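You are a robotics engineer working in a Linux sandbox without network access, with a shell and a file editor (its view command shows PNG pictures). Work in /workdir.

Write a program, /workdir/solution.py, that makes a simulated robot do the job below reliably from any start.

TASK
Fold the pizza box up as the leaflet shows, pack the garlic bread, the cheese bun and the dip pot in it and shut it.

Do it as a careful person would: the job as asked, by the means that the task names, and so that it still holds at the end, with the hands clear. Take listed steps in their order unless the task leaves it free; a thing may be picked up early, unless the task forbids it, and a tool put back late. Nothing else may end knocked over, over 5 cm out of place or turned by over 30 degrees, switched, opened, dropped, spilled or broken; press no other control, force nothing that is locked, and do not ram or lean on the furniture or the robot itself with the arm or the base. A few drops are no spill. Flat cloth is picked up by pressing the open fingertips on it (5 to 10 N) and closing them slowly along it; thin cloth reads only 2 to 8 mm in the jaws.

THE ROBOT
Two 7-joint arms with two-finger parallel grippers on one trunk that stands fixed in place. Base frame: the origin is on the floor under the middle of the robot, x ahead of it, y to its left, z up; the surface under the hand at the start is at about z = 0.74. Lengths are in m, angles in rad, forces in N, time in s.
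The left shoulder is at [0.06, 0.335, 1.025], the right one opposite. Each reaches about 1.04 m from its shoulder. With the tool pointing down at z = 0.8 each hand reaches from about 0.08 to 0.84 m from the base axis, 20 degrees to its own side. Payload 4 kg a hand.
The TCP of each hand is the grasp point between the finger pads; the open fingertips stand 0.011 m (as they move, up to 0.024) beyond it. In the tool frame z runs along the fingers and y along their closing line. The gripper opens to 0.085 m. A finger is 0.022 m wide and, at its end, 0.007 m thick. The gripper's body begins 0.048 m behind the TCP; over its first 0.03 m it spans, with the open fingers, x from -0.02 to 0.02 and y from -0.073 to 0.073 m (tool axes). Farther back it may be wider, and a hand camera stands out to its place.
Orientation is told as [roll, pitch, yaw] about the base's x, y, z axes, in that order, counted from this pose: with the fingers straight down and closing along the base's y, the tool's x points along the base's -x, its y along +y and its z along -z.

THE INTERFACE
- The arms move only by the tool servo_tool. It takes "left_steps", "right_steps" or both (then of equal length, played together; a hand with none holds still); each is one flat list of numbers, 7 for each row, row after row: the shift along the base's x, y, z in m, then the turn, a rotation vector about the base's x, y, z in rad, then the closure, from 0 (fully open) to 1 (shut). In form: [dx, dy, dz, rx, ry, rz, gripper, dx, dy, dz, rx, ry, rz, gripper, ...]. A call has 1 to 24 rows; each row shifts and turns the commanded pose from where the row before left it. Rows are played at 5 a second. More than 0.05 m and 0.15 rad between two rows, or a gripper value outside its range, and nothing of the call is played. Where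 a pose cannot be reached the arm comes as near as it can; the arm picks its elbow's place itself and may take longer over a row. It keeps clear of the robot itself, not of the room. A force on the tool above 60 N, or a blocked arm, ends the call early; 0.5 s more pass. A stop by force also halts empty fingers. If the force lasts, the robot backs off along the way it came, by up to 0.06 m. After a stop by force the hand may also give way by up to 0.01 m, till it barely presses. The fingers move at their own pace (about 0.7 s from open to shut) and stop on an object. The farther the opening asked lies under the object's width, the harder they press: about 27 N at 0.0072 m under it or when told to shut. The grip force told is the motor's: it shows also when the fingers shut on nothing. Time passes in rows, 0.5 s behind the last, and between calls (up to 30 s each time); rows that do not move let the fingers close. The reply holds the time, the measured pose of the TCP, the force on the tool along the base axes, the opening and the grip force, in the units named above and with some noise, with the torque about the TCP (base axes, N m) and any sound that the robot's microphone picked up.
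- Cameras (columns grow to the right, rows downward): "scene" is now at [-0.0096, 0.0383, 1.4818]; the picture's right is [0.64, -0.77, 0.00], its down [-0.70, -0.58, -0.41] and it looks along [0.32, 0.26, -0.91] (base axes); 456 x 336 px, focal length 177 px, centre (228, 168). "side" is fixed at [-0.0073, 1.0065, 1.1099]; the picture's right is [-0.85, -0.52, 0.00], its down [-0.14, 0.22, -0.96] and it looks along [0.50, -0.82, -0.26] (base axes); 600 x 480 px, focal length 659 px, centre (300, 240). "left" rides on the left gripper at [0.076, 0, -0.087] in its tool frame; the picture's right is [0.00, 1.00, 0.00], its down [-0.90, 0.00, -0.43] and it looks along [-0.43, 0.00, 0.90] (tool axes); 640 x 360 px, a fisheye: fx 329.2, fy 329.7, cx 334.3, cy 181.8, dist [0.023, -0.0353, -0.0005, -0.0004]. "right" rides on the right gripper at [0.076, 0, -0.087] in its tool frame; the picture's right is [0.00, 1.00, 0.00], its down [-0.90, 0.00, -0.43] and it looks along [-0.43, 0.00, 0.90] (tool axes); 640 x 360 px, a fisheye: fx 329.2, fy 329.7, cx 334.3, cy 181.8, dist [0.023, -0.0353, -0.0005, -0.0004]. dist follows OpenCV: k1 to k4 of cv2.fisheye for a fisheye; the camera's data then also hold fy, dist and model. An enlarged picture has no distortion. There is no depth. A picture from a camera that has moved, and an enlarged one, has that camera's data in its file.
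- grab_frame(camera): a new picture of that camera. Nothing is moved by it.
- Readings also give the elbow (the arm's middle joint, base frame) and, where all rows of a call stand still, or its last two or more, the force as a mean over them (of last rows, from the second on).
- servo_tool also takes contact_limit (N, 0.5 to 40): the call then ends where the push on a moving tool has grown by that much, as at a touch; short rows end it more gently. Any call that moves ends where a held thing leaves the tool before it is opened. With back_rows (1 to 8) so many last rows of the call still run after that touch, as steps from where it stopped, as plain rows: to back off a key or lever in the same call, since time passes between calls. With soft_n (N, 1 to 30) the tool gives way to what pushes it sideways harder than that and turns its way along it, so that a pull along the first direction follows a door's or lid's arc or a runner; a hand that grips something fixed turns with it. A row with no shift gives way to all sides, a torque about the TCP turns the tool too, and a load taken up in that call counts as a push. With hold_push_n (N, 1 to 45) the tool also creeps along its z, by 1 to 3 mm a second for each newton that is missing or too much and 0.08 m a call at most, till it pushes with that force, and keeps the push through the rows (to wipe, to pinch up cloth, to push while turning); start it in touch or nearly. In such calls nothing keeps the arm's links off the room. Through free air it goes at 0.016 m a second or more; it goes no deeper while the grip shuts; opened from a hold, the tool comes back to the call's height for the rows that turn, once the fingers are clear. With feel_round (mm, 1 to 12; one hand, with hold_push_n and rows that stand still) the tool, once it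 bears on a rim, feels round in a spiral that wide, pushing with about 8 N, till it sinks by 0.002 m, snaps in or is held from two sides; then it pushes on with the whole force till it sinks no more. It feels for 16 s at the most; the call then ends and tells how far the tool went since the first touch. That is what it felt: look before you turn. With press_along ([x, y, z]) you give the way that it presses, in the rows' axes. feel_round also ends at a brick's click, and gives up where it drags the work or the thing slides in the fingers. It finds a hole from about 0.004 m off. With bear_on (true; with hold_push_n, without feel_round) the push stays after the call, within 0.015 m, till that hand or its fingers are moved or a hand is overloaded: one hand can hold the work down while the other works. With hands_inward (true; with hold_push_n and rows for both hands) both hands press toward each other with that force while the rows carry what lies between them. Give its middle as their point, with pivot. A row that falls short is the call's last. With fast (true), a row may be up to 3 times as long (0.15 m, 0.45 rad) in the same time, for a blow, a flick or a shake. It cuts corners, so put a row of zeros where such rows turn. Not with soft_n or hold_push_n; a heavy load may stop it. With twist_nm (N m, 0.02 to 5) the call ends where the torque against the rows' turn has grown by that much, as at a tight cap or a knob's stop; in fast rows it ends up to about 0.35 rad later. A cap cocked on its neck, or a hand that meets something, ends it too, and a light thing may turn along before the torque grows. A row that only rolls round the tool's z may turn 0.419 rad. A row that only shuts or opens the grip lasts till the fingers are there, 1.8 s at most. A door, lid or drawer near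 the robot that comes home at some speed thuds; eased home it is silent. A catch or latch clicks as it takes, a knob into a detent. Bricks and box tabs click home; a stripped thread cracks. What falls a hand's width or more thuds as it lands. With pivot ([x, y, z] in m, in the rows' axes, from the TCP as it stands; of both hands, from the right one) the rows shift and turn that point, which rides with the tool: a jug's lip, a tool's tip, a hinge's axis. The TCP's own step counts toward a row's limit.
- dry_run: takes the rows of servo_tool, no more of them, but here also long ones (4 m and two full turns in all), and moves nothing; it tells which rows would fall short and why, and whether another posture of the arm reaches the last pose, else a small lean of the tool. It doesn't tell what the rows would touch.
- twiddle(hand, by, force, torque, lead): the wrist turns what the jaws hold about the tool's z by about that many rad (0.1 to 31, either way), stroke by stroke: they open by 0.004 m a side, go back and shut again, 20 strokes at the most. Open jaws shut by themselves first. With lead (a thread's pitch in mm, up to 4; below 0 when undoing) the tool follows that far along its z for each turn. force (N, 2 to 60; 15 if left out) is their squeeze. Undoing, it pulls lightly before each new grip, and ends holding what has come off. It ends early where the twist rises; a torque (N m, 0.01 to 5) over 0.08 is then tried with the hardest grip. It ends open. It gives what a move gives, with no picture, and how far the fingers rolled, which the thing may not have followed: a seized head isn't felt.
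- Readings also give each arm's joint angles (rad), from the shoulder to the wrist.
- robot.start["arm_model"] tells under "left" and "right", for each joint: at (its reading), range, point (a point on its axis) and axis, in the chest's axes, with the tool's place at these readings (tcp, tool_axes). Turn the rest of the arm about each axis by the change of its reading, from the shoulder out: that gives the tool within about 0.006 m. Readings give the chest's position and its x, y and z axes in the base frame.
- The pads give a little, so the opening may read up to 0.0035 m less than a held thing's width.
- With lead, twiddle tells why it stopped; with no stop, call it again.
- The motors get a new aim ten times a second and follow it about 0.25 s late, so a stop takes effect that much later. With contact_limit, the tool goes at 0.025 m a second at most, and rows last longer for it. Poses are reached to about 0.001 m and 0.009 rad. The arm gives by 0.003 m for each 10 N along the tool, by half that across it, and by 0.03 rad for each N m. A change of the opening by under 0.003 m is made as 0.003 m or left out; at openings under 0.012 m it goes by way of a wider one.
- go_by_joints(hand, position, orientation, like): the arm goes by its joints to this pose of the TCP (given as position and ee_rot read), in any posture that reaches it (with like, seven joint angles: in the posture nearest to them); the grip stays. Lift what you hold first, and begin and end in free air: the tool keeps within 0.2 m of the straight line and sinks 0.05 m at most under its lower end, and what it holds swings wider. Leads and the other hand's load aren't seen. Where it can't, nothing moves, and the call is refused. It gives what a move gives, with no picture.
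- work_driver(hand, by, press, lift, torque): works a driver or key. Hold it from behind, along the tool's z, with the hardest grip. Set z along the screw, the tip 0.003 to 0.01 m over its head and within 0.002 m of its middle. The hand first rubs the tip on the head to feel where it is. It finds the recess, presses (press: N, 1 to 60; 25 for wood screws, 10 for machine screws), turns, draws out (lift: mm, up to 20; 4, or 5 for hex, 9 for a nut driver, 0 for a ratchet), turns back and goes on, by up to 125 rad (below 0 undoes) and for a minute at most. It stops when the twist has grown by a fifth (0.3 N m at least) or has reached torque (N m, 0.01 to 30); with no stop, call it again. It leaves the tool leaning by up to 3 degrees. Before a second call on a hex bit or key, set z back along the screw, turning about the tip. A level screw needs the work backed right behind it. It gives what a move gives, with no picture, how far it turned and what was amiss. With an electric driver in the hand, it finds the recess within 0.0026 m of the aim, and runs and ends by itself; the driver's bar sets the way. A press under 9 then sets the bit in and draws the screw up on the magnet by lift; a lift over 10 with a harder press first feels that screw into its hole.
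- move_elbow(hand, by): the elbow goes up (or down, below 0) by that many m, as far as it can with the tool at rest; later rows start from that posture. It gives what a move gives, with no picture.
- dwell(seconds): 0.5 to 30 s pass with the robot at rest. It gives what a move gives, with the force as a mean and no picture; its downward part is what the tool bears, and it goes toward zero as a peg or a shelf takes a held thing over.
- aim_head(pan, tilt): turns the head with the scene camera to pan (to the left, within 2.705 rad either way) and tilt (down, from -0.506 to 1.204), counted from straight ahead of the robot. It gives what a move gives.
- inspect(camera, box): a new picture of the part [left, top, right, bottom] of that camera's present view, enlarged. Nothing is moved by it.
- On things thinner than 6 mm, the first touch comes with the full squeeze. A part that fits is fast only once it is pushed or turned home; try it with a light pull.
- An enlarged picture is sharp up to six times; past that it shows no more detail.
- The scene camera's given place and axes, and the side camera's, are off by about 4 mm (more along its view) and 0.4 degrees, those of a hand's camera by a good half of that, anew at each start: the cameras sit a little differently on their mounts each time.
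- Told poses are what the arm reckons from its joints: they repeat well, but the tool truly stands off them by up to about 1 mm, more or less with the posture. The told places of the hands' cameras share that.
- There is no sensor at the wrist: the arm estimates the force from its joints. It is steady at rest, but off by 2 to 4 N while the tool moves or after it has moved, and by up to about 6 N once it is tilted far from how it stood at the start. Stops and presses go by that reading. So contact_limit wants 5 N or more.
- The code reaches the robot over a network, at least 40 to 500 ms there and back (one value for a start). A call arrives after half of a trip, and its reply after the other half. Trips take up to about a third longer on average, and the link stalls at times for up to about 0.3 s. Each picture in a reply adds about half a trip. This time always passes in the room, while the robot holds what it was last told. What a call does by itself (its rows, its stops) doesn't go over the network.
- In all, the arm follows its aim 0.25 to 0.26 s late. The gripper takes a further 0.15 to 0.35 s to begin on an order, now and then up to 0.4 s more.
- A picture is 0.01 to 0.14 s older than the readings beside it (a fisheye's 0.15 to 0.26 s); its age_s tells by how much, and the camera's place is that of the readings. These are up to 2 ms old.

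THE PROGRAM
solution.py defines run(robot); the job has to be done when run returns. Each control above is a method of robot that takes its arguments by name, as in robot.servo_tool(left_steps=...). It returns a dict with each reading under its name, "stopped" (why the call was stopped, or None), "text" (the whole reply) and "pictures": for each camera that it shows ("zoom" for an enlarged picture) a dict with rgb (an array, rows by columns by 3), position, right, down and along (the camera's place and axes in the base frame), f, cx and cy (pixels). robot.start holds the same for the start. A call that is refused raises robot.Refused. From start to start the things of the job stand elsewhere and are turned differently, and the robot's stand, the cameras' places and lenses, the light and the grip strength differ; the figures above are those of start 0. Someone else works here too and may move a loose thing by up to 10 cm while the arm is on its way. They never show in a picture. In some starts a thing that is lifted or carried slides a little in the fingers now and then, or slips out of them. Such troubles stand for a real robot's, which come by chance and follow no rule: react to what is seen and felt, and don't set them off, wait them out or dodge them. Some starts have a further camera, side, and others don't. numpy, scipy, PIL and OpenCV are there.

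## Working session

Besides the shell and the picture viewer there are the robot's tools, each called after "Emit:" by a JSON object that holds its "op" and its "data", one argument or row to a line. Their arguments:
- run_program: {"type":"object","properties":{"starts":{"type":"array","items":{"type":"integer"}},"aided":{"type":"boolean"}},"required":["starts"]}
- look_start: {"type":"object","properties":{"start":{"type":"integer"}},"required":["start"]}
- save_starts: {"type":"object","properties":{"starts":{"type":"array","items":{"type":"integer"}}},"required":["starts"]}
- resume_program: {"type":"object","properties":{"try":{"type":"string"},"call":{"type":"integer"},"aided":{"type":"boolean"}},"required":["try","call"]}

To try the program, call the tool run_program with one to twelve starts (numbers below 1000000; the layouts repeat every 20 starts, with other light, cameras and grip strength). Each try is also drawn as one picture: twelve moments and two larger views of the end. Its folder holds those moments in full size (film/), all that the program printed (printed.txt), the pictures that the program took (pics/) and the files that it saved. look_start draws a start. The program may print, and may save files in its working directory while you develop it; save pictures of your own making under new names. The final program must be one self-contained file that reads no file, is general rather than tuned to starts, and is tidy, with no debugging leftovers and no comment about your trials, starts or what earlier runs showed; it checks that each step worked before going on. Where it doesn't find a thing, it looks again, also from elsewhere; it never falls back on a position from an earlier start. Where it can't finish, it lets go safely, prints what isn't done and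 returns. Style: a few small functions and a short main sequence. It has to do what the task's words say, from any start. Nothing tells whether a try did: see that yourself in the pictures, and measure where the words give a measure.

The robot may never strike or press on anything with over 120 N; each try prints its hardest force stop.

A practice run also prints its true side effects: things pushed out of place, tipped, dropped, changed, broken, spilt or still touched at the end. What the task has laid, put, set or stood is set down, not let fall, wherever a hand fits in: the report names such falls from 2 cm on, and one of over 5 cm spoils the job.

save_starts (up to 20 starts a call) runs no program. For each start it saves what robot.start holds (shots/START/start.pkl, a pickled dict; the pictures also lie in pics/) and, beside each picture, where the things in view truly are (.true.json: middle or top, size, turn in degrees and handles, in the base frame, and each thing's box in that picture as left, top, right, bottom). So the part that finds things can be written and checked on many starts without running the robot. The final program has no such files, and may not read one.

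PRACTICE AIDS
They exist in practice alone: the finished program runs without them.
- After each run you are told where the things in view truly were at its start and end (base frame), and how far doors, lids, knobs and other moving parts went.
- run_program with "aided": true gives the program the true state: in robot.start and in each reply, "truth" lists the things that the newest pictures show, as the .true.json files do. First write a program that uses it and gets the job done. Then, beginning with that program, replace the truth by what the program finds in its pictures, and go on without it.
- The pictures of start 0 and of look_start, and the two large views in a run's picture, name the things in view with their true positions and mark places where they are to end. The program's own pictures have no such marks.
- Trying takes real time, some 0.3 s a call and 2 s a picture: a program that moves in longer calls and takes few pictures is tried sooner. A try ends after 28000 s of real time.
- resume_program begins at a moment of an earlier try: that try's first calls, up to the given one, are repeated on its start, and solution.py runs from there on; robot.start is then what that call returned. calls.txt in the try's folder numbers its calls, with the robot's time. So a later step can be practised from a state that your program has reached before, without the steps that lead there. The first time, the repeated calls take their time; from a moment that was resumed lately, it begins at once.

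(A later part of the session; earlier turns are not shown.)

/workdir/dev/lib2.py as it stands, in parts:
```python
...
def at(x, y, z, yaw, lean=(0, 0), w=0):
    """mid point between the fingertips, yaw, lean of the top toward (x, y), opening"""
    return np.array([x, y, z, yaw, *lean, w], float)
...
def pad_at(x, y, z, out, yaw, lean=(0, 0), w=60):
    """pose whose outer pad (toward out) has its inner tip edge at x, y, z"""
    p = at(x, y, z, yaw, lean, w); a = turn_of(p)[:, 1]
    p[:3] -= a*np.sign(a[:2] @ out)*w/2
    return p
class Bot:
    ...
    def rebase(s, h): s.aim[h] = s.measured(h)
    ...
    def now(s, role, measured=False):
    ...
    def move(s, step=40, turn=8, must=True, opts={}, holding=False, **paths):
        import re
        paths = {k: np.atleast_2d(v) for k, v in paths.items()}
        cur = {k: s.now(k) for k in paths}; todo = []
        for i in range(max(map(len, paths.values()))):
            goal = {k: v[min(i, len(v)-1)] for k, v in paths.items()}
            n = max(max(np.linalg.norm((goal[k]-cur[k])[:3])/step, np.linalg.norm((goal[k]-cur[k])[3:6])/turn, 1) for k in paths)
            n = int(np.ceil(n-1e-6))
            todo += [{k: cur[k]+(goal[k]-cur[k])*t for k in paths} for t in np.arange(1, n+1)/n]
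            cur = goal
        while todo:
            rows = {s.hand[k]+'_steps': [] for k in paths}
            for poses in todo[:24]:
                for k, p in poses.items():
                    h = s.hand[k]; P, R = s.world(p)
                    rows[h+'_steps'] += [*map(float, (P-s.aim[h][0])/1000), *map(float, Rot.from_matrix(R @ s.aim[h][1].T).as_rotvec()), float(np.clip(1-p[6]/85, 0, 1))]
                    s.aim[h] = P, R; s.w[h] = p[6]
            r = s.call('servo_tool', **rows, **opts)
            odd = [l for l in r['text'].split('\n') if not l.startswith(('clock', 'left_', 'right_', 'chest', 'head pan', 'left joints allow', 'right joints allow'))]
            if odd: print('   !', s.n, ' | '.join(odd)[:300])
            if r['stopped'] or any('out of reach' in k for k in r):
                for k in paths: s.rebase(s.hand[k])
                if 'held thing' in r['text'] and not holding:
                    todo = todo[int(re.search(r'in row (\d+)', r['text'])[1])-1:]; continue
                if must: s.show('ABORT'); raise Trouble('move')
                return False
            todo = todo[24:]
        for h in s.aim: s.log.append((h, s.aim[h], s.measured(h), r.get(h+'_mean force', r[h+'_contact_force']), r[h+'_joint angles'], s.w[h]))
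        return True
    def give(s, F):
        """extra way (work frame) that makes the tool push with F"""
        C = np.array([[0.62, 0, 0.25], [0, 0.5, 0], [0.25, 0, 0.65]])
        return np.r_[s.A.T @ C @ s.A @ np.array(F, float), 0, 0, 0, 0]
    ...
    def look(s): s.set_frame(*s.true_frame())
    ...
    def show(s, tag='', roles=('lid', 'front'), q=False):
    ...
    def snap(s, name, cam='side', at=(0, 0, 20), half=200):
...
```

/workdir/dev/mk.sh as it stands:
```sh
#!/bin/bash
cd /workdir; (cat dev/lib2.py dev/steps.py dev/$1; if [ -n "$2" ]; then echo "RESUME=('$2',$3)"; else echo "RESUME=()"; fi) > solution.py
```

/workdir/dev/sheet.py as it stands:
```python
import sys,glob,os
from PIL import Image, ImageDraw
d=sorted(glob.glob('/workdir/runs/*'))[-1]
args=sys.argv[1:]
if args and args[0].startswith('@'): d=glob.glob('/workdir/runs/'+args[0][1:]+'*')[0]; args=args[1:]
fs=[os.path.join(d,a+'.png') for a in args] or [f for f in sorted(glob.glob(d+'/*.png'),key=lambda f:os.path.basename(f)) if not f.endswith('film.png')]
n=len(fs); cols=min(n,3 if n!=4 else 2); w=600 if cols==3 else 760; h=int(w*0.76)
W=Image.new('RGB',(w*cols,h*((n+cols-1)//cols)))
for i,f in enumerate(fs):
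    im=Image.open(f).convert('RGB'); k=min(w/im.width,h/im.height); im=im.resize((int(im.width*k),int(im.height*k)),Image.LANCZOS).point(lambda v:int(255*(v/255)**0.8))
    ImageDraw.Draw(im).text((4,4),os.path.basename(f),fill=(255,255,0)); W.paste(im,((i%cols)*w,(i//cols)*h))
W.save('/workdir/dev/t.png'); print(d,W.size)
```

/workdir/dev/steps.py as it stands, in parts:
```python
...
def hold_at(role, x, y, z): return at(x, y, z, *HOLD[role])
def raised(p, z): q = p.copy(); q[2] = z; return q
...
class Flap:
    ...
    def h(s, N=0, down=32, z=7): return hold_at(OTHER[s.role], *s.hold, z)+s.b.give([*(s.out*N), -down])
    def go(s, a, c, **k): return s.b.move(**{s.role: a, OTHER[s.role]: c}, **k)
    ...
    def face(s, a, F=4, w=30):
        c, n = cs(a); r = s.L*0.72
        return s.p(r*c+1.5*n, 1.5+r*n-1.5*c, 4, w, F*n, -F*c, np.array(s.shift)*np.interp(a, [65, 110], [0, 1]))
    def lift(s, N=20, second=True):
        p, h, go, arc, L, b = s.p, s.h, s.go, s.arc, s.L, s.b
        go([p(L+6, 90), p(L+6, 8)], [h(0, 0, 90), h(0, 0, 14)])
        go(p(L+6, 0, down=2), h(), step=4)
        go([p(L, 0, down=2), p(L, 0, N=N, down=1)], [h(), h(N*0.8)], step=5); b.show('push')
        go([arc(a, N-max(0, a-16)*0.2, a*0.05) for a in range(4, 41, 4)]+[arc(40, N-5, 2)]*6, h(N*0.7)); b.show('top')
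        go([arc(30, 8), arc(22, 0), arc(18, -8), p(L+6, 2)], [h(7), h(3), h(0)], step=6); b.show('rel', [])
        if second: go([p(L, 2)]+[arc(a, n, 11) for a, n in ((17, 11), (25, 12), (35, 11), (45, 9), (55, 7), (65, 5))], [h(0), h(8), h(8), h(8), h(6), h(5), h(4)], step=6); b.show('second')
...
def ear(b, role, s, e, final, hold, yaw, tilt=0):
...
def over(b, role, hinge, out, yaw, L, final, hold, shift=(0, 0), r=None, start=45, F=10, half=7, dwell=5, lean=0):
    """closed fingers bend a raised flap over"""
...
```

Emit:
{"op": "resume_program", "data": {
  "try": "034_start8",
  "call": 99,
  "aided": true
}}

```text
start 8: the program ran to its end; ended at 221 s after 17 calls; force stops 0; side effects: none; picture: runs/035_start8/film.png
truly, at the start (base frame, m): pizza box middle [0.463, 0.09, 0.741], turned -174.0 degrees; garlic bread middle [0.236, 0.094, 0.751], turned -81.0 degrees; pizza box inside top [0.463, 0.089, 0.743], turned -174.0 degrees; cheese bun middle [0.253, -0.045, 0.753], turned 25.0 degrees; dip pot middle [0.229, -0.185, 0.753], turned 29.0 degrees; pizza box left front ear middle [0.555, 0.214, 0.741], turned to -0.0 degrees (shut 90.0, open 0.0); pizza box front wall middle [0.451, 0.2, 0.741], turned to -0.0 degrees (shut 90.0, open 0.0); pizza box wall top middle [0.448, 0.228, 0.741], turned to -0.0 degrees (shut 90.0, open 0.0); pizza box inner wall middle [0.445, 0.254, 0.741], turned to 0.0 degrees (shut 90.0, open 0.0); pizza box left side middle [0.568, 0.102, 0.741], turned to 0.0 degrees (shut 90.0, open 0.0); pizza box lid flap middle [0.498, -0.225, 0.741], turned to 0.0 degrees (shut 90.0, open 0.0); pizza box right front ear middle [0.346, 0.19, 0.741], turned to -0.0 degrees (shut 90.0, open 0.0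); pizza box lid middle [0.487, -0.125, 0.741], turned to 0.0 degrees (shut 90.0, open 0.0); pizza box right side middle [0.358, 0.079, 0.741], turned to 0.0 degrees (shut 90.0, open 0.0); pizza box left lid wing middle [0.582, -0.117, 0.741], turned to 0.0 degrees (shut 90.0, open 0.0); pizza box right lid wing middle [0.392, -0.138, 0.741], turned to 0.0 degrees (shut 90.0, open 0.0)
truly, at the end (base frame, m): pizza box middle [0.465, 0.122, 0.742], turned -177.0 degrees; garlic bread middle [0.236, 0.094, 0.751], turned -81.0 degrees; pizza box inside top [0.465, 0.12, 0.743], turned -177.0 degrees; cheese bun middle [0.253, -0.045, 0.753], turned 25.0 degrees; dip pot middle [0.229, -0.185, 0.753], turned 29.0 degrees; pizza box inner wall middle [0.461, 0.217, 0.8], turned to 34.5 degrees (shut 90.0, open 0.0); pizza box wall top middle [0.46, 0.237, 0.783], turned to 57.0 degrees (shut 90.0, open 0.0); pizza box front wall middle [0.461, 0.223, 0.761], turned to 52.2 degrees (shut 90.0, open 0.0); pizza box right front ear middle [0.408, 0.203, 0.767], turned to 89.2 degrees (shut 90.0, open 0.0); pizza box left front ear middle [0.514, 0.208, 0.766], turned to 89.0 degrees (shut 90.0, open 0.0); pizza box back wall middle [0.47, 0.011, 0.742], turned to 0.0 degrees (shut 90.0, open 0.0); pizza box right side middle [0.382, 0.118, 0.766], turned to 87.2 degrees (shut 90.0, open 0.0); pizza box left back ear middle [0.565, 0.02, 0.765], turned to -29.3 degrees (shut 90.0, open 0.0); pizza box left side middle [0.547, 0.126, 0.766], turned to 89.5 degrees (shut 90.0, open 0.0); pizza box right back ear middle [0.378, 0.009, 0.765], turned to -19.7 degrees (shut 90.0, open 0.0); pizza box lid middle [0.475, -0.094, 0.742], turned to -0.0 degrees (shut 90.0, open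 0.0)
truly, parts that move: pizza box left front ear turns from 90 (shut) to 0 (open) degrees: -0 at the start, -0 to 90.1 on the way, 89 at the end; pizza box front wall turns from 90 (shut) to 0 (open) degrees: -0 at the start, -0 to 90.6 on the way, 52.2 at the end; pizza box wall top turns from 90 (shut) to 0 (open) degrees: -0 at the start, -0 to 98.3 on the way, 57 at the end; pizza box inner wall turns from 90 (shut) to 0 (open) degrees: 0 at the start, 0 to 63.7 on the way, 34.5 at the end; pizza box left side turns from 90 (shut) to 0 (open) degrees: 0 at the start, 0 to 90 on the way, 89.5 at the end; pizza box lid flap turns from 90 (shut) to 0 (open) degrees: 0 at the start, 0 to 0 on the way, 0 at the end; pizza box right front ear turns from 90 (shut) to 0 (open) degrees: -0 at the start, -0 to 90.6 on the way, 89.2 at the end; pizza box lid turns from 90 (shut) to 0 (open) degrees: 0 at the start, -0.2 to 0 on the way, -0 at the end
   ! 101 stopped in row 5 (left hand): the held thing left the tool; the commanded pose is now the measured one
#102 a60 F[ -3.1 -71.6  23.8] F[-1  2  6] o40 box[ 0.3 -0.6] -0.1d t0 ffe=90 fs=90 fw=90 iw=23 nfe=90 ns=90 wt=98
#103 a45 F[ -2.1 -73.8  21. ] F[-1  3  4] o34 box[ 0.9 -1. ] -0.1d t0 ffe=90 fs=90 fw=90 iw=36 nfe=90 ns=90 wt=98
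   ! 106 stopped in row 5 (left hand): the held thing left the tool; the commanded pose is now the measured one
#107 a30 F[ -0.4 -77.   19.9] F[ 0  1 -1] o25 box[ 1.4 -1.7] -0.3d t0 ffe=90 fs=90 fw=90 iw=53 nfe=90 ns=90 wt=97
#108 a15 F[ -0.4 -80.   19.7] F[0 1 0] o21 box[ 1.9 -2.7] -0.3d t0 ffe=90 fs=90 fw=90 iw=60 nfe=90 ns=90 wt=97
#110 a0 F[  0.1 -82.3  21.9] F[0 2 1] o20 box[ 2.5 -3.7] -0.3d t1 ffe=90 fs=90 fw=89 iw=62 nfe=90 ns=90 wt=97
#111 pinch F[  0.1 -82.3  21.9] F[0 1 1] o20 box[ 2.5 -3.7] -0.3d t1 ffe=90 fs=90 fw=89 iw=64 nfe=90 ns=90 wt=96
#113 open F[  0.3 -83.   20.6] F[1 2 1] o30 box[ 2.6 -5.9] -0.2d t0 ffe=90 fs=90 fw=88 iw=53 nfe=90 ns=90 wt=95
#115 up F[ -0.1 -83.1 100.3] F[ 2  2 -1] o30 box[  2.3 -11.9] -0.2d t0 ffe=89 fs=90 fw=52 iw=34 nfe=89 ns=87 wt=57
```

```bash
cd /workdir && python3 dev/sheet.py
```

```text
/workdir/runs/035_start8 (1520, 1154)
```

View /workdir/dev/t.png

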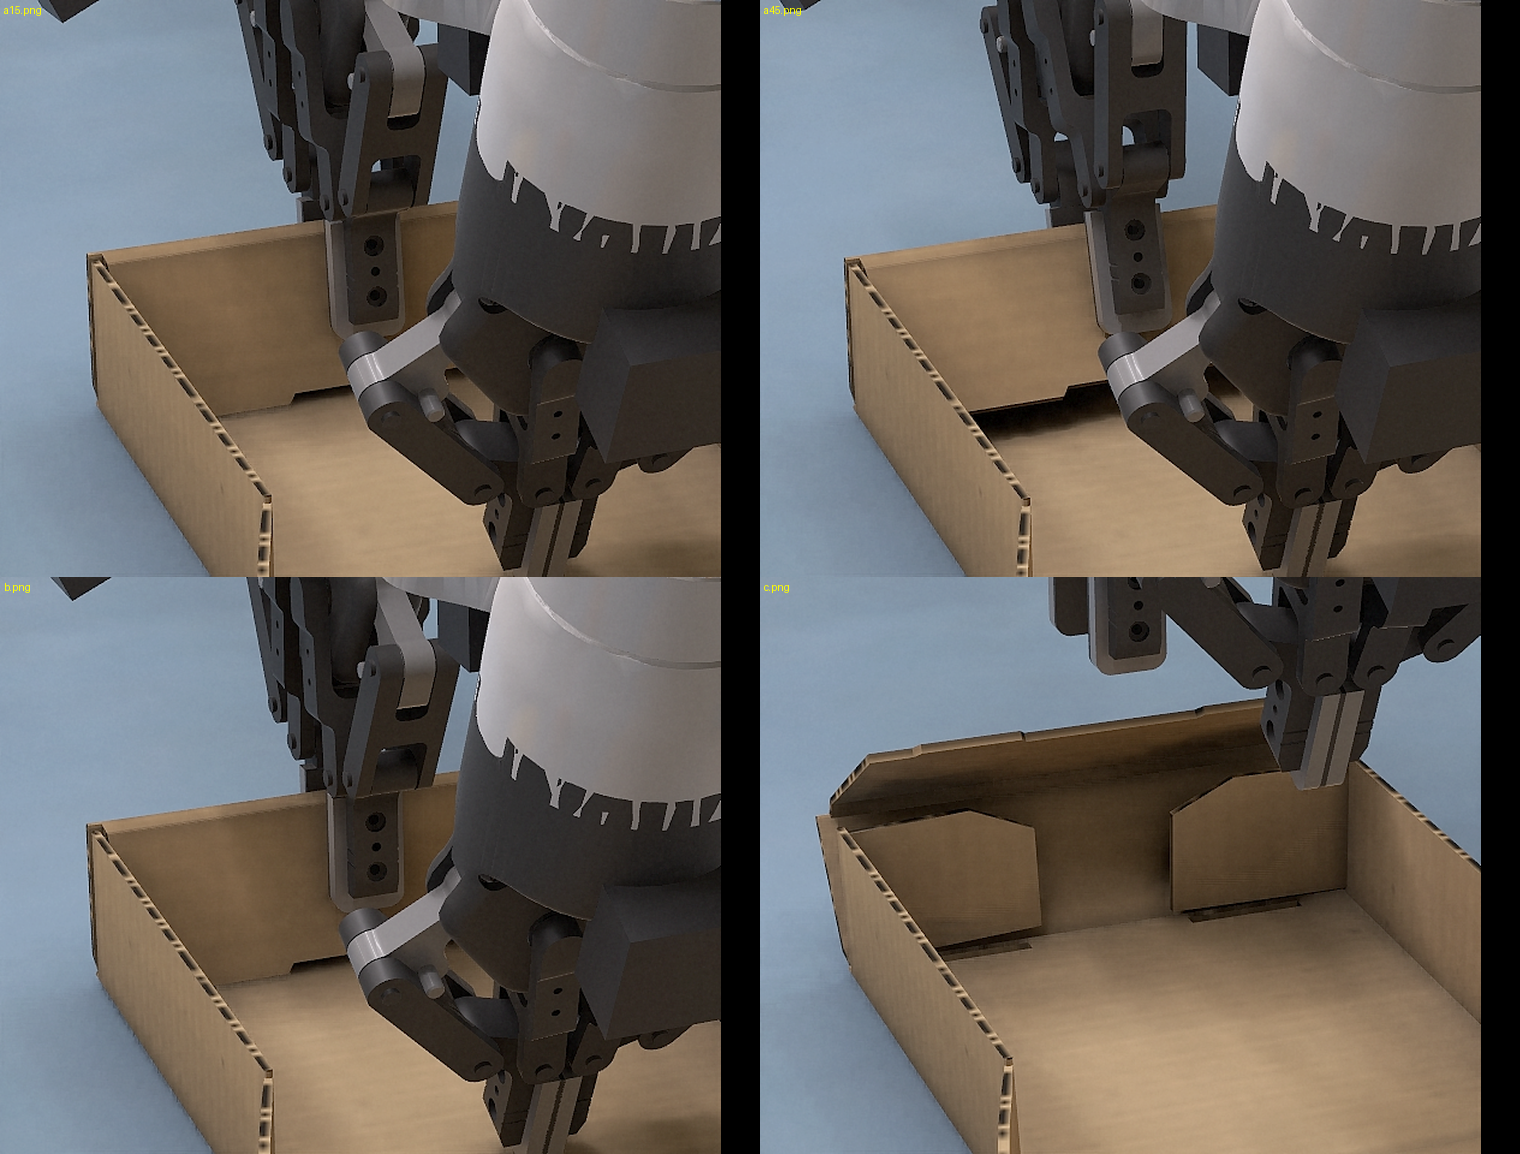

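```bash
cd /workdir && cat > dev/e12.py <<'EOF'
def main(b):
    b.watch = ('fw', 'wt', 'iw')
    O = lambda z, l, w, lx=0: pad_at(0, -89, z, (0, -1), 0, (lx, -l), w)
    for l, w in ((14, 20), (18, 14), (10, 12), (16, 10), (5, 8), (12, 6), (0, 5)):
        b.move(front=[O(15, l, w)]*3, step=5, turn=3); b.show(f'l{l} w{w}', ['front'])
    for lx in (8, -8, 8, -8, 0):
        b.move(front=[O(15, 3, 5, lx)]*2, step=5, turn=3); b.show(f'lx{lx}', ['front'])
    b.snap('b', 'side', (0, -80, 30), 110)
EOF
dev/mk.sh e12.py 035_start8 107
```

```text
(no output)
```

Emit:
{"op": "resume_program", "data": {
  "try": "035_start8",
  "call": 107,
  "aided": true
}}

```text
start 8: the program ran to its end; ended at 230 s after 15 calls; force stops 0; side effects: bread box is still touched; bread box front is still touched; bread box inner is still touched; picture: runs/036_start8/film.png
truly, at the start (base frame, m): pizza box middle [0.463, 0.09, 0.741], turned -174.0 degrees; garlic bread middle [0.236, 0.094, 0.751], turned -81.0 degrees; pizza box inside top [0.463, 0.089, 0.743], turned -174.0 degrees; cheese bun middle [0.253, -0.045, 0.753], turned 25.0 degrees; dip pot middle [0.229, -0.185, 0.753], turned 29.0 degrees; pizza box left front ear middle [0.555, 0.214, 0.741], turned to -0.0 degrees (shut 90.0, open 0.0); pizza box front wall middle [0.451, 0.2, 0.741], turned to -0.0 degrees (shut 90.0, open 0.0); pizza box wall top middle [0.448, 0.228, 0.741], turned to -0.0 degrees (shut 90.0, open 0.0); pizza box inner wall middle [0.445, 0.254, 0.741], turned to 0.0 degrees (shut 90.0, open 0.0); pizza box left side middle [0.568, 0.102, 0.741], turned to 0.0 degrees (shut 90.0, open 0.0); pizza box lid flap middle [0.498, -0.225, 0.741], turned to 0.0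 degrees (shut 90.0, open 0.0); pizza box right front ear middle [0.346, 0.19, 0.741], turned to -0.0 degrees (shut 90.0, open 0.0); pizza box lid middle [0.487, -0.125, 0.741], turned to 0.0 degrees (shut 90.0, open 0.0); pizza box right side middle [0.358, 0.079, 0.741], turned to 0.0 degrees (shut 90.0, open 0.0); pizza box left lid wing middle [0.582, -0.117, 0.741], turned to 0.0 degrees (shut 90.0, open 0.0); pizza box right lid wing middle [0.392, -0.138, 0.741], turned to 0.0 degrees (shut 90.0, open 0.0)
truly, at the end (base frame, m): pizza box middle [0.467, 0.116, 0.744], turned -177.0 degrees; garlic bread middle [0.236, 0.094, 0.751], turned -81.0 degrees; pizza box inside top [0.467, 0.114, 0.745], turned -177.0 degrees; cheese bun middle [0.253, -0.045, 0.753], turned 25.0 degrees; dip pot middle [0.229, -0.185, 0.753], turned 29.0 degrees; pizza box wall top middle [0.464, 0.199, 0.793], turned to 75.8 degrees (shut 90.0, open 0.0); pizza box inner wall middle [0.464, 0.196, 0.77], turned to 104.2 degrees (shut 90.0, open 0.0); pizza box front wall middle [0.463, 0.202, 0.768], turned to 89.7 degrees (shut 90.0, open 0.0); pizza box back wall middle [0.472, 0.005, 0.744], turned to 0.5 degrees (shut 90.0, open 0.0); pizza box right front ear middle [0.411, 0.196, 0.77], turned to 89.6 degrees (shut 90.0, open 0.0); pizza box left front ear middle [0.516, 0.202, 0.766], turned to 89.6 degrees (shut 90.0, open 0.0); pizza box right back ear middle [0.382, 0.003, 0.77], turned to -19.5 degrees (shut 90.0, open 0.0); pizza box left back ear middle [0.567, 0.014, 0.765], turned to -29.2 degrees (shut 90.0, open 0.0); pizza box right side middle [0.386, 0.112, 0.77], turned to 88.6 degrees (shut 90.0, open 0.0); pizza box left side middle [0.549, 0.12, 0.766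], turned to 90.0 degrees (shut 90.0, open 0.0); pizza box lid middle [0.478, -0.1, 0.745], turned to -0.0 degrees (shut 90.0, open 0.0)
truly, parts that move: pizza box left front ear turns from 90 (shut) to 0 (open) degrees: -0 at the start, -0 to 89.6 on the way, 89.6 at the end; pizza box front wall turns from 90 (shut) to 0 (open) degrees: -0 at the start, -0 to 90.5 on the way, 89.7 at the end; pizza box wall top turns from 90 (shut) to 0 (open) degrees: -0 at the start, -0 to 98.3 on the way, 75.8 at the end; pizza box inner wall turns from 90 (shut) to 0 (open) degrees: 0 at the start, 0 to 107.9 on the way, 104.2 at the end; pizza box left side turns from 90 (shut) to 0 (open) degrees: 0 at the start, 0 to 90 on the way, 90 at the end; pizza box lid flap turns from 90 (shut) to 0 (open) degrees: 0 at the start, 0 to 0 on the way, 0 at the end; pizza box right front ear turns from 90 (shut) to 0 (open) degrees: -0 at the start, -0 to 90 on the way, 89.6 at the end; pizza box lid turns from 90 (shut) to 0 (open) degrees: 0 at the start, -0.5 to 0.1 on the way, -0 at the end
#109 l14 w20 F[ -0.1 -79.7  18.4] F[-1  2  2] o21 box[ 2.6 -2.4] -0.1d t0 fw=90 iw=60 wt=97
#110 l18 w14 F[  0.4 -82.   18.6] F[0 2 1] o19 box[ 2.6 -3.4] -0.1d t0 fw=89 iw=70 wt=91
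#111 l10 w12 F[  0.4 -82.7  19.9] F[0 1 6] o19 box[ 2.9 -3.8] -0.3d t0 fw=89 iw=72 wt=90
#112 l16 w10 F[  0.7 -84.   20.2] F[-1  2  8] o16 box[ 2.7 -3.6] -0.5d t0 fw=89 iw=87 wt=80
#113 l5 w8 F[  0.7 -84.2  19.8] F[-2  1  8] o16 box[ 2.6 -3.8] -0.5d t0 fw=89 iw=88 wt=79
#114 l12 w6 F[  0.8 -85.8  19.7] F[0 3 8] o14 box[ 2.9 -4.3] -0.3d t1 fw=89 iw=102 wt=71
#115 l0 w5 F[  0.9 -86.5  18.8] F[0 1 7] o9 box[ 3.1 -3.3] -0.3d t0 fw=90 iw=108 wt=72
#116 lx8 F[  0.1 -86.7  18.1] F[0 2 5] o10 box[ 3.5 -3.5] -0.1d t1 fw=90 iw=107 wt=73
#117 lx-8 F[  0.8 -87.6  16.6] F[5 1 3] o10 box[ 2.  -4.3] 0.3d t0 fw=90 iw=106 wt=74
#118 lx8 F[ -0.7 -87.7  16.3] F[-1  3  1] o10 box[ 3.4 -4.6] 0.2d t1 fw=90 iw=106 wt=75
#119 lx-8 F[  0.2 -87.6  16. ] F[4 3 3] o10 box[ 1.9 -4.6] 0.3d t1 fw=90 iw=104 wt=75
#120 lx0 F[  0.2 -87.6  16.8] F[-2  0  0] o10 box[ 2.2 -4.8] 0.5d t2 fw=90 iw=104 wt=76
```

```bash
cd /workdir && cat > dev/e12.py <<'EOF'
def main(b):
    b.watch = ('fw', 'wt', 'iw')
    O = lambda z, w: at(0, -83.3, z, 0, w=w)
    for z, w in ((20, 12), (20, 16), (20, 24), (70, 24)):
        b.move(front=[O(z, w)]*4, step=15); b.show(f'w{w}', ['front'])
    b.snap('a', 'side', (0, -80, 30), 110)
    for F in (0, 8, 16, 25):
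        b.move(front=[at(0, -83.3, 52, 90)+b.give([0, 0, -F])]*3 if F else at(0, -83.3, 70, 90), step=5); b.show(f'F{F}', ['front'])
    b.move(front=at(0, -150, 100, 90)); b.show('up')
    b.snap('b', 'side', (0, -80, 30), 110)
EOF
dev/mk.sh e12.py 036_start8 115
```

```text
(no output)
```

Emit:
{"op": "resume_program", "data": {
  "try": "036_start8",
  "call": 115,
  "aided": true
}}

```text
start 8: the program ran to its end; ended at 233 s after 8 calls; force stops 0; side effects: bread box is still touched; picture: runs/037_start8/film.png
truly, at the start (base frame, m): pizza box middle [0.463, 0.09, 0.741], turned -174.0 degrees; garlic bread middle [0.236, 0.094, 0.751], turned -81.0 degrees; pizza box inside top [0.463, 0.089, 0.743], turned -174.0 degrees; cheese bun middle [0.253, -0.045, 0.753], turned 25.0 degrees; dip pot middle [0.229, -0.185, 0.753], turned 29.0 degrees; pizza box left front ear middle [0.555, 0.214, 0.741], turned to -0.0 degrees (shut 90.0, open 0.0); pizza box front wall middle [0.451, 0.2, 0.741], turned to -0.0 degrees (shut 90.0, open 0.0); pizza box wall top middle [0.448, 0.228, 0.741], turned to -0.0 degrees (shut 90.0, open 0.0); pizza box inner wall middle [0.445, 0.254, 0.741], turned to 0.0 degrees (shut 90.0, open 0.0); pizza box left side middle [0.568, 0.102, 0.741], turned to 0.0 degrees (shut 90.0, open 0.0); pizza box lid flap middle [0.498, -0.225, 0.741], turned to 0.0 degrees (shut 90.0, open 0.0); pizza box right front ear middle [0.346, 0.19, 0.741], turned to -0.0 degrees (shut 90.0, open 0.0); pizza box lid middle [0.487, -0.125, 0.741], turned to 0.0 degrees (shut 90.0, open 0.0); pizza box right side middle [0.358, 0.079, 0.741], turned to 0.0 degrees (shut 90.0, open 0.0); pizza box left lid wing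 middle [0.582, -0.117, 0.741], turned to 0.0 degrees (shut 90.0, open 0.0); pizza box right lid wing middle [0.392, -0.138, 0.741], turned to 0.0 degrees (shut 90.0, open 0.0)
truly, at the end (base frame, m): pizza box middle [0.469, 0.115, 0.741], turned -178.0 degrees; garlic bread middle [0.236, 0.094, 0.751], turned -81.0 degrees; pizza box inside top [0.469, 0.113, 0.743], turned -178.0 degrees; cheese bun middle [0.253, -0.045, 0.753], turned 25.0 degrees; dip pot middle [0.229, -0.185, 0.753], turned 29.0 degrees; pizza box back wall middle [0.473, 0.004, 0.741], turned to -0.0 degrees (shut 90.0, open 0.0); pizza box wall top middle [0.466, 0.198, 0.79], turned to 78.3 degrees (shut 90.0, open 0.0); pizza box inner wall middle [0.466, 0.195, 0.767], turned to 100.7 degrees (shut 90.0, open 0.0); pizza box front wall middle [0.466, 0.202, 0.766], turned to 89.5 degrees (shut 90.0, open 0.0); pizza box right front ear middle [0.414, 0.197, 0.766], turned to 89.6 degrees (shut 90.0, open 0.0); pizza box left front ear middle [0.519, 0.2, 0.766], turned to 89.6 degrees (shut 90.0, open 0.0); pizza box right back ear middle [0.382, 0.003, 0.765], turned to -19.5 degrees (shut 90.0, open 0.0); pizza box left back ear middle [0.567, 0.011, 0.765], turned to -29.2 degrees (shut 90.0, open 0.0); pizza box right side middle [0.387, 0.112, 0.766], turned to 88.6 degrees (shut 90.0, open 0.0); pizza box left side middle [0.551, 0.118, 0.766], turned to 89.9 degrees (shut 90.0, open 0.0); pizza box lid middle [0.476, -0.101, 0.741], turned to 0.0 degrees (shut 90.0, open 0.0)
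truly, parts that move: pizza box left front ear turns from 90 (shut) to 0 (open) degrees: -0 at the start, -0 to 89.6 on the way, 89.6 at the end; pizza box front wall turns from 90 (shut) to 0 (open) degrees: -0 at the start, -0 to 90.3 on the way, 89.5 at the end; pizza box wall top turns from 90 (shut) to 0 (open) degrees: -0 at the start, -0 to 97.4 on the way, 78.3 at the end; pizza box inner wall turns from 90 (shut) to 0 (open) degrees: 0 at the start, 0 to 107.9 on the way, 100.7 at the end; pizza box left side turns from 90 (shut) to 0 (open) degrees: 0 at the start, 0 to 90 on the way, 89.9 at the end; pizza box lid flap turns from 90 (shut) to 0 (open) degrees: 0 at the start, 0 to 0 on the way, 0 at the end; pizza box right front ear turns from 90 (shut) to 0 (open) degrees: -0 at the start, -0 to 89.8 on the way, 89.6 at the end; pizza box lid turns from 90 (shut) to 0 (open) degrees: 0 at the start, -0.5 to 0.1 on the way, 0 at the end
#117 w12 F[ -0.8 -83.6  20.2] F[1 1 0] o12 box[ 1.2 -0.4] -0.2d t0 fw=90 iw=103 wt=76
#118 w16 F[ -0.8 -83.6  20.2] F[1 1 0] o16 box[ 1.2 -0.4] -0.2d t0 fw=90 iw=102 wt=77
#119 w24 F[ -0.8 -83.6  20.6] F[1 1 0] o24 box[ 1.2 -0.4] -0.2d t0 fw=90 iw=101 wt=78
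#120 w24 F[ -0.4 -83.4  70.2] F[0 1 0] o24 box[ 1.2 -0.4] -0.2d t0 fw=90 iw=101 wt=78
   ! 123 left hand out of reach, approached as far as the arm can: row 12 (row 12: joint 6, 7 at its end (1 is at the shoulder); short by 0.002 m and 0.07 rad)
#123 ABORT L[-4.3 66.9  7.4] F[0 2 0] o0 F[ -2.5 -83.1  70.6] F[ 1  2 -1] o0 box[ 1.3 -0.6] -0.1d t0 fw=90 iw=101 wt=78
TROUBLE move
```

```bash
cd /workdir && cat > dev/e12.py <<'EOF'
def main(b):
    b.watch = ('fw', 'wt', 'iw')
    b.show('start')
    b.move(front=at(0, -83.3, 70, -90))
    for F in (0, 8, 16, 25):
        b.move(front=[at(0, -83.3, 52, -90)+b.give([0, 0, -F])]*3, step=5); b.show(f'F{F}', ['front'])
    b.move(front=at(0, -150, 100, -90)); b.show('up')
    b.snap('b', 'side', (0, -80, 30), 110)
EOF
dev/mk.sh e12.py 037_start8 120; grep -n "click\|sound" runs/03[5-7]*/printed.txt | head
```

```text
(no output)
```

Emit:
{"op": "resume_program", "data": {
  "try": "037_start8",
  "call": 120,
  "aided": true
}}

```text
start 8: the program ran to its end; ended at 241 s after 9 calls; force stops 0; side effects: bread box is still touched; picture: runs/038_start8/film.png
truly, at the start (base frame, m): pizza box middle [0.463, 0.09, 0.741], turned -174.0 degrees; garlic bread middle [0.236, 0.094, 0.751], turned -81.0 degrees; pizza box inside top [0.463, 0.089, 0.743], turned -174.0 degrees; cheese bun middle [0.253, -0.045, 0.753], turned 25.0 degrees; dip pot middle [0.229, -0.185, 0.753], turned 29.0 degrees; pizza box left front ear middle [0.555, 0.214, 0.741], turned to -0.0 degrees (shut 90.0, open 0.0); pizza box front wall middle [0.451, 0.2, 0.741], turned to -0.0 degrees (shut 90.0, open 0.0); pizza box wall top middle [0.448, 0.228, 0.741], turned to -0.0 degrees (shut 90.0, open 0.0); pizza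 box inner wall middle [0.445, 0.254, 0.741], turned to 0.0 degrees (shut 90.0, open 0.0); pizza box left side middle [0.568, 0.102, 0.741], turned to 0.0 degrees (shut 90.0, open 0.0); pizza box lid flap middle [0.498, -0.225, 0.741], turned to 0.0 degrees (shut 90.0, open 0.0); pizza box right front ear middle [0.346, 0.19, 0.741], turned to -0.0 degrees (shut 90.0, open 0.0); pizza box lid middle [0.487, -0.125, 0.741], turned to 0.0 degrees (shut 90.0, open 0.0); pizza box right side middle [0.358, 0.079, 0.741], turned to 0.0 degrees (shut 90.0, open 0.0); pizza box left lid wing middle [0.582, -0.117, 0.741], turned to 0.0 degrees (shut 90.0, open 0.0); pizza box right lid wing middle [0.392, -0.138, 0.741], turned to 0.0 degrees (shut 90.0, open 0.0)
truly, at the end (base frame, m): pizza box middle [0.467, 0.12, 0.741], turned -178.0 degrees; garlic bread middle [0.236, 0.094, 0.751], turned -81.0 degrees; pizza box inside top [0.467, 0.118, 0.743], turned -178.0 degrees; cheese bun middle [0.253, -0.045, 0.753], turned 25.0 degrees; dip pot middle [0.229, -0.185, 0.753], turned 29.0 degrees; pizza box back wall middle [0.472, 0.009, 0.741], turned to 0.0 degrees (shut 90.0, open 0.0); pizza box right back ear middle [0.381, 0.007, 0.765], turned to -19.5 degrees (shut 90.0, open 0.0); pizza box wall top middle [0.463, 0.203, 0.79], turned to 89.7 degrees (shut 90.0, open 0.0); pizza box left back ear middle [0.566, 0.017, 0.765], turned to -29.2 degrees (shut 90.0, open 0.0); pizza box right side middle [0.385, 0.116, 0.766], turned to 89.2 degrees (shut 90.0, open 0.0); pizza box front wall middle [0.463, 0.206, 0.766], turned to 89.4 degrees (shut 90.0, open 0.0); pizza box inner wall middle [0.464, 0.199, 0.766], turned to 89.5 degrees (shut 90.0, open 0.0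); pizza box left side middle [0.548, 0.123, 0.766], turned to 89.9 degrees (shut 90.0, open 0.0); pizza box left front ear middle [0.516, 0.205, 0.766], turned to 89.6 degrees (shut 90.0, open 0.0); pizza box right front ear middle [0.411, 0.201, 0.766], turned to 89.6 degrees (shut 90.0, open 0.0); pizza box lid middle [0.476, -0.096, 0.741], turned to -0.0 degrees (shut 90.0, open 0.0)
truly, parts that move: pizza box left front ear turns from 90 (shut) to 0 (open) degrees: -0 at the start, -0 to 89.6 on the way, 89.6 at the end; pizza box front wall turns from 90 (shut) to 0 (open) degrees: -0 at the start, -0 to 90.5 on the way, 89.4 at the end; pizza box wall top turns from 90 (shut) to 0 (open) degrees: -0 at the start, -0 to 89.7 on the way, 89.7 at the end; pizza box inner wall turns from 90 (shut) to 0 (open) degrees: 0 at the start, 0 to 107.9 on the way, 89.5 at the end; pizza box left side turns from 90 (shut) to 0 (open) degrees: 0 at the start, 0 to 90 on the way, 89.9 at the end; pizza box lid flap turns from 90 (shut) to 0 (open) degrees: 0 at the start, 0 to 0 on the way, 0 at the end; pizza box right front ear turns from 90 (shut) to 0 (open) degrees: -0 at the start, -0 to 90.5 on the way, 89.6 at the end; pizza box lid turns from 90 (shut) to 0 (open) degrees: 0 at the start, 0 to 0.1 on the way, -0 at the end
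#121 start L[-5.3 67.4  7.4] F[0 2 0] o0 F[ -2.  -82.9  70. ] F[ 0  1 -1] o24 box[0. 0.] 0.0d t0 fw=90 iw=101 wt=78
#123 F0 F[ -0.9 -83.1  52. ] F[ 0  2 -1] o0 box[ 0.  -0.2] 0.1d t0 fw=90 iw=101 wt=78
   ! 124 heard: click, click
#124 F8 F[ -0.4 -83.   51.4] F[1 2 6] o0 box[ 0.  -0.2] 0.1d t0 fw=90 iw=98 wt=81
#125 F16 F[ -0.7 -81.9  50.6] F[ 1  2 15] o0 box[ 0.  -0.2] 0.1d t0 fw=90 iw=94 wt=85
#126 F25 F[ -0.6 -81.8  50.1] F[ 2  2 25] o0 box[ 0.  -0.2] 0.1d t0 fw=90 iw=90 wt=89
#127 up L[-5.4 67.4  7.4] F[1 2 0] o0 F[  -1.  -149.6  100.7] F[ 2  2 -2] o0 box[-2.3 -4.9] 0.6d t0 fw=89 iw=90 wt=90
```

```bash
cd /workdir
python3 - <<'EOF'
s=open('dev/lib2.py').read()
s=s.replace("""        while todo:
            rows = {s.hand[k]+'_steps': [] for k in paths}
""","""        idle = {k: s.now(k) for k in s.hand if k not in paths}
        while todo:
            rows = {s.hand[k]+'_steps': [] for k in todo[0]}
""").replace("""                for k in paths: s.rebase(s.hand[k])
                if 'held thing' in r['text'] and not holding:
                    todo = todo[int(re.search(r'in row (\\d+)', r['text'])[1])-1:]; continue""","""                for k in (s.hand if r['stopped'] else paths): s.rebase(s.hand[k])
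                if 'held thing' in r['text'] and not holding:
                    todo = [{**idle, **t} for t in todo[int(re.search(r'in row (\\d+)', r['text'])[1])-1:]]; continue""")
open('dev/lib2.py','w').write(s)
EOF
cat > dev/e13.py <<'EOF'
def main(b):
    b.watch = ('fs', 'ns', 'fbe', 'nbe', 'bw', 'l', 'flw', 'nlw', 'lf')
    b.move(lid=[hold_at('lid', 0, 62, 15), hold_at('lid', 0, 62, 110)], step=15); b.look()
    for s in (1, -1):
        ear(b, 'lid', s, 1, 152, (0, -45), 90, 0); b.look()
    for s in (-1, 1):
        b.move(lid=at(s*100, 350, 120, 90), front=hold_at('front', -s*44, 200, 120))
        f = Flap(b, 'lid', (s*77, 230), (s, 0), 90, 39, (-s*44, 230), (0, 20)); f.lift()
        f.go([f.face(a) for a in (75, 90, 105, 120)], f.h(3, 25), step=8)
        f.go([f.face(a, 0) for a in (105, 90, 70, 50)]+[raised(f.face(50, 0), 90)], f.h(0, 20), step=15)
        b.move(front=[f.h(0, 0), f.h(0, 0, 90)]); b.show('half', []); b.look()
        over(b, 'lid', (s*77, 0), (s, 0), 90, 39, 150, (-s*30, 165), (0, 255), F=3); b.look()
    b.move(lid=at(0, 350, 120, 0), front=hold_at('front', 0, 190, 120))
    f = Flap(b, 'lid', (0, 297.8), (0, 1), 0, 39, (0, 180)); f.lift()
    f.go([f.face(a) for a in (75, 90, 105, 120)], f.h(3, 25), step=8)
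    f.go([f.face(a, 0) for a in (105, 90, 70, 50)]+[raised(f.face(50, 0), 90)], f.h(0, 20), step=15)
    b.move(front=[f.h(0, 0), f.h(0, 0, 90)]); b.show('half', []); b.look()
    over(b, 'lid', (0, 297.8), (0, 1), 90, 39, 165, (0, 160), F=3, half=11); b.look()
    b.snap('b', 'side', (0, 120, 30), 250)
EOF
dev/mk.sh e13.py 038_start8 127
```

```text
(no output)
```

Emit:
{"op": "resume_program", "data": {
  "try": "038_start8",
  "call": 127,
  "aided": true
}}

```text
start 8: the program ran to its end; ended at 318 s after 31 calls; force stops 1, the hardest at 67 N; side effects: none; picture: runs/039_start8/film.png
truly, at the start (base frame, m): pizza box middle [0.463, 0.09, 0.741], turned -174.0 degrees; garlic bread middle [0.236, 0.094, 0.751], turned -81.0 degrees; pizza box inside top [0.463, 0.089, 0.743], turned -174.0 degrees; cheese bun middle [0.253, -0.045, 0.753], turned 25.0 degrees; dip pot middle [0.229, -0.185, 0.753], turned 29.0 degrees; pizza box left front ear middle [0.555, 0.214, 0.741], turned to -0.0 degrees (shut 90.0, open 0.0); pizza box front wall middle [0.451, 0.2, 0.741], turned to -0.0 degrees (shut 90.0, open 0.0); pizza box wall top middle [0.448, 0.228, 0.741], turned to -0.0 degrees (shut 90.0, open 0.0); pizza box inner wall middle [0.445, 0.254, 0.741], turned to 0.0 degrees (shut 90.0, open 0.0); pizza box left side middle [0.568, 0.102, 0.741], turned to 0.0 degrees (shut 90.0, open 0.0); pizza box lid flap middle [0.498, -0.225, 0.741], turned to 0.0 degrees (shut 90.0, open 0.0); pizza box right front ear middle [0.346, 0.19, 0.741], turned to -0.0 degrees (shut 90.0, open 0.0); pizza box lid middle [0.487, -0.125, 0.741], turned to 0.0 degrees (shut 90.0, open 0.0); pizza box right side middle [0.358, 0.079,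 0.741], turned to 0.0 degrees (shut 90.0, open 0.0); pizza box left lid wing middle [0.582, -0.117, 0.741], turned to 0.0 degrees (shut 90.0, open 0.0); pizza box right lid wing middle [0.392, -0.138, 0.741], turned to 0.0 degrees (shut 90.0, open 0.0)
truly, at the end (base frame, m): pizza box middle [0.463, 0.124, 0.742], turned -177.0 degrees; garlic bread middle [0.236, 0.094, 0.751], turned -81.0 degrees; pizza box inside top [0.463, 0.122, 0.743], turned -177.0 degrees; cheese bun middle [0.253, -0.045, 0.753], turned 25.0 degrees; dip pot middle [0.229, -0.185, 0.753], turned 29.0 degrees; pizza box lid middle [0.473, -0.092, 0.741], turned to 0.0 degrees (shut 90.0, open 0.0); pizza box left lid wing middle [0.569, -0.091, 0.742], turned to 0.1 degrees (shut 90.0, open 0.0); pizza box left back ear middle [0.522, 0.045, 0.766], turned to 93.6 degrees (shut 90.0, open 0.0); pizza box lid flap middle [0.478, -0.193, 0.742], turned to 0.1 degrees (shut 90.0, open 0.0); pizza box back wall middle [0.468, 0.013, 0.742], turned to -0.0 degrees (shut 90.0, open 0.0); pizza box right back ear middle [0.412, 0.036, 0.766], turned to 84.9 degrees (shut 90.0, open 0.0); pizza box right lid wing middle [0.378, -0.1, 0.742], turned to 0.0 degrees (shut 90.0, open 0.0); pizza box left side middle [0.545, 0.127, 0.766], turned to 89.9 degrees (shut 90.0, open 0.0); leaflet middle [0.732, 0.025, 0.873], turned -88.0 degrees; pizza box right side middle [0.382, 0.12, 0.766], turned to 89.2 degrees (shut 90.0, open 0.0); pizza box wall top middle [0.46, 0.207, 0.79], turned to 89.7 degrees (shut 90.0, open 0.0)
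truly, parts that move: pizza box left front ear turns from 90 (shut) to 0 (open) degrees: -0 at the start, -0 to 90 on the way, 89.6 at the end; pizza box front wall turns from 90 (shut) to 0 (open) degrees: -0 at the start, -0 to 90.5 on the way, 89.4 at the end; pizza box wall top turns from 90 (shut) to 0 (open) degrees: -0 at the start, -0 to 89.7 on the way, 89.7 at the end; pizza box inner wall turns from 90 (shut) to 0 (open) degrees: 0 at the start, 0 to 101.1 on the way, 89.5 at the end; pizza box left side turns from 90 (shut) to 0 (open) degrees: 0 at the start, 0 to 90 on the way, 89.9 at the end; pizza box lid flap turns from 90 (shut) to 0 (open) degrees: 0 at the start, 0 to 0.1 on the way, 0.1 at the end; pizza box right front ear turns from 90 (shut) to 0 (open) degrees: -0 at the start, -0 to 90.5 on the way, 89.6 at the end; pizza box lid turns from 90 (shut) to 0 (open) degrees: 0 at the start, 0 to 0 on the way, 0 at the end
#133 ear L[55.8 53.7 28.9] F[-1  1  0] o0 F[ -2.5 -44.1   6.6] F[ 1  0 26] o0 box[-0.1 -1.9] -0.2d t0 fbe=162 fs=90 nbe=-19 ns=89
#135 done box[-1.5 -2.1] -0.0d t0 fbe=94 fs=90 nbe=-19 ns=89
#139 ear L[-44.7  53.4  29.6] F[ 0  2 -1] o0 F[ -2.6 -43.6   6.5] F[-1  2 28] o0 box[ 0.  -0.9] -0.1d t0 fbe=94 fs=90 nbe=147 ns=89
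#141 done box[-1.  -1.8] 0.1d t0 fbe=94 fs=90 nbe=85 ns=89
#145 push L[-61.2 228.9  22.1] F[ 0  1 -1] o76 F[ 41.3 230.6   6.5] F[ 8 -6 31] o0 box[-0.  0.] 0.0d t0 fbe=94 fs=90 nbe=85 ns=89
#146 top L[-54.6 229.   45.2] F[-1  1  0] o76 F[ 41.2 230.6   6.5] F[ 7 -6 31] o0 box[-0.4  0. ] 0.1d t0 fbe=94 fs=90 nbe=85 ns=89
#147 rel box[-0.4  0. ] 0.1d t0 fbe=94 fs=90 nbe=85 ns=89
#148 second L[-65.2 229.1  42.9] F[ 0  0 -1] o40 F[ 41.3 230.7   6.4] F[ 1 -8 29] o0 box[-0.  0.] 0.0d t0 fbe=94 fs=90 nbe=85 ns=89
#151 half box[-0.3 -0.1] 0.1d t0 fbe=94 fs=90 nbe=85 ns=89
#155 over L[-54.6 253.6  31.6] F[ 0  0 -1] o0 F[ 27.1 165.7   7. ] F[-1 -5 22] o0 box[-0.1  0.1] 0.0d t0 fbe=94 fs=90 nbe=85 ns=89
#157 done box[-0.4 -0.2] -0.1d t0 fbe=94 fs=90 nbe=85 ns=89
   ! 158 stops so far: 1, the hardest at 67 N | stopped in row 6 (right hand): the force on the tool passed its limit at 67 N (the readings are from after the stop) (hand on the other arm); the commanded pose is now the measured one
#158 ABORT L[ 52.2 316.9 141.5] F[1 2 1] o0 F[ 39.  208.8 120.8] F[2 0 3] o0 box[0. 0.] 0.0d t0 fbe=94 fs=90 nbe=85 ns=89
TROUBLE move
```

```bash
cd /workdir && cat > dev/e13.py <<'EOF'
def main(b):
    b.watch = ('fbe', 'nbe', 'bw', 'l', 'flw', 'nlw', 'lf')
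    for h in b.aim: b.rebase(h)
    b.move(lid=[hold_at('lid', 0, 62, 15), hold_at('lid', 0, 62, 110)], step=15); b.look()
    for s in (1, -1):
        ear(b, 'lid', s, 1, 155, (0, -45), 90, 0); b.look()
    for s in (-1, 1):
        b.move(front=hold_at('front', -s*44, 100, 120), lid=at(b.now('lid')[0], 350, 120, 90))
        b.move(lid=at(s*100, 350, 120, 90)); b.move(lid=at(s*100, 240, 120, 90))
        f = Flap(b, 'lid', (s*77, 230), (s, 0), 90, 39, (-s*44, 230), (0, 20)); f.lift()
        f.go([f.face(a) for a in (75, 90, 105, 120)], f.h(3, 25), step=8)
        f.go([f.face(a, 0) for a in (105, 90, 70, 50)]+[raised(f.face(50, 0), 90)], f.h(0, 20), step=15)
        b.move(front=[f.h(0, 0), f.h(0, 0, 90)]); b.show('half', []); b.look()
        over(b, 'lid', (s*77, 0), (s, 0), 90, 39, 150, (-s*30, 150), (0, 255), F=3); b.look()
    b.move(front=hold_at('front', 0, 100, 120)); b.move(lid=at(0, 350, 120, 0))
    f = Flap(b, 'lid', (0, 297.8), (0, 1), 0, 39, (0, 170)); f.lift()
    f.go([f.face(a) for a in (75, 90, 105, 120)], f.h(3, 25), step=8)
    f.go([f.face(a, 0) for a in (105, 90, 70, 50)]+[raised(f.face(50, 0), 90)], f.h(0, 20), step=15)
    b.move(front=[f.h(0, 0), f.h(0, 0, 90)]); b.show('half', []); b.look()
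    over(b, 'lid', (0, 297.8), (0, 1), 0, 39, 165, (0, 150), F=3); b.look()
    b.snap('b', 'side', (0, 120, 30), 250)
EOF
dev/mk.sh e13.py 038_start8 127
```

```text
(no output)
```

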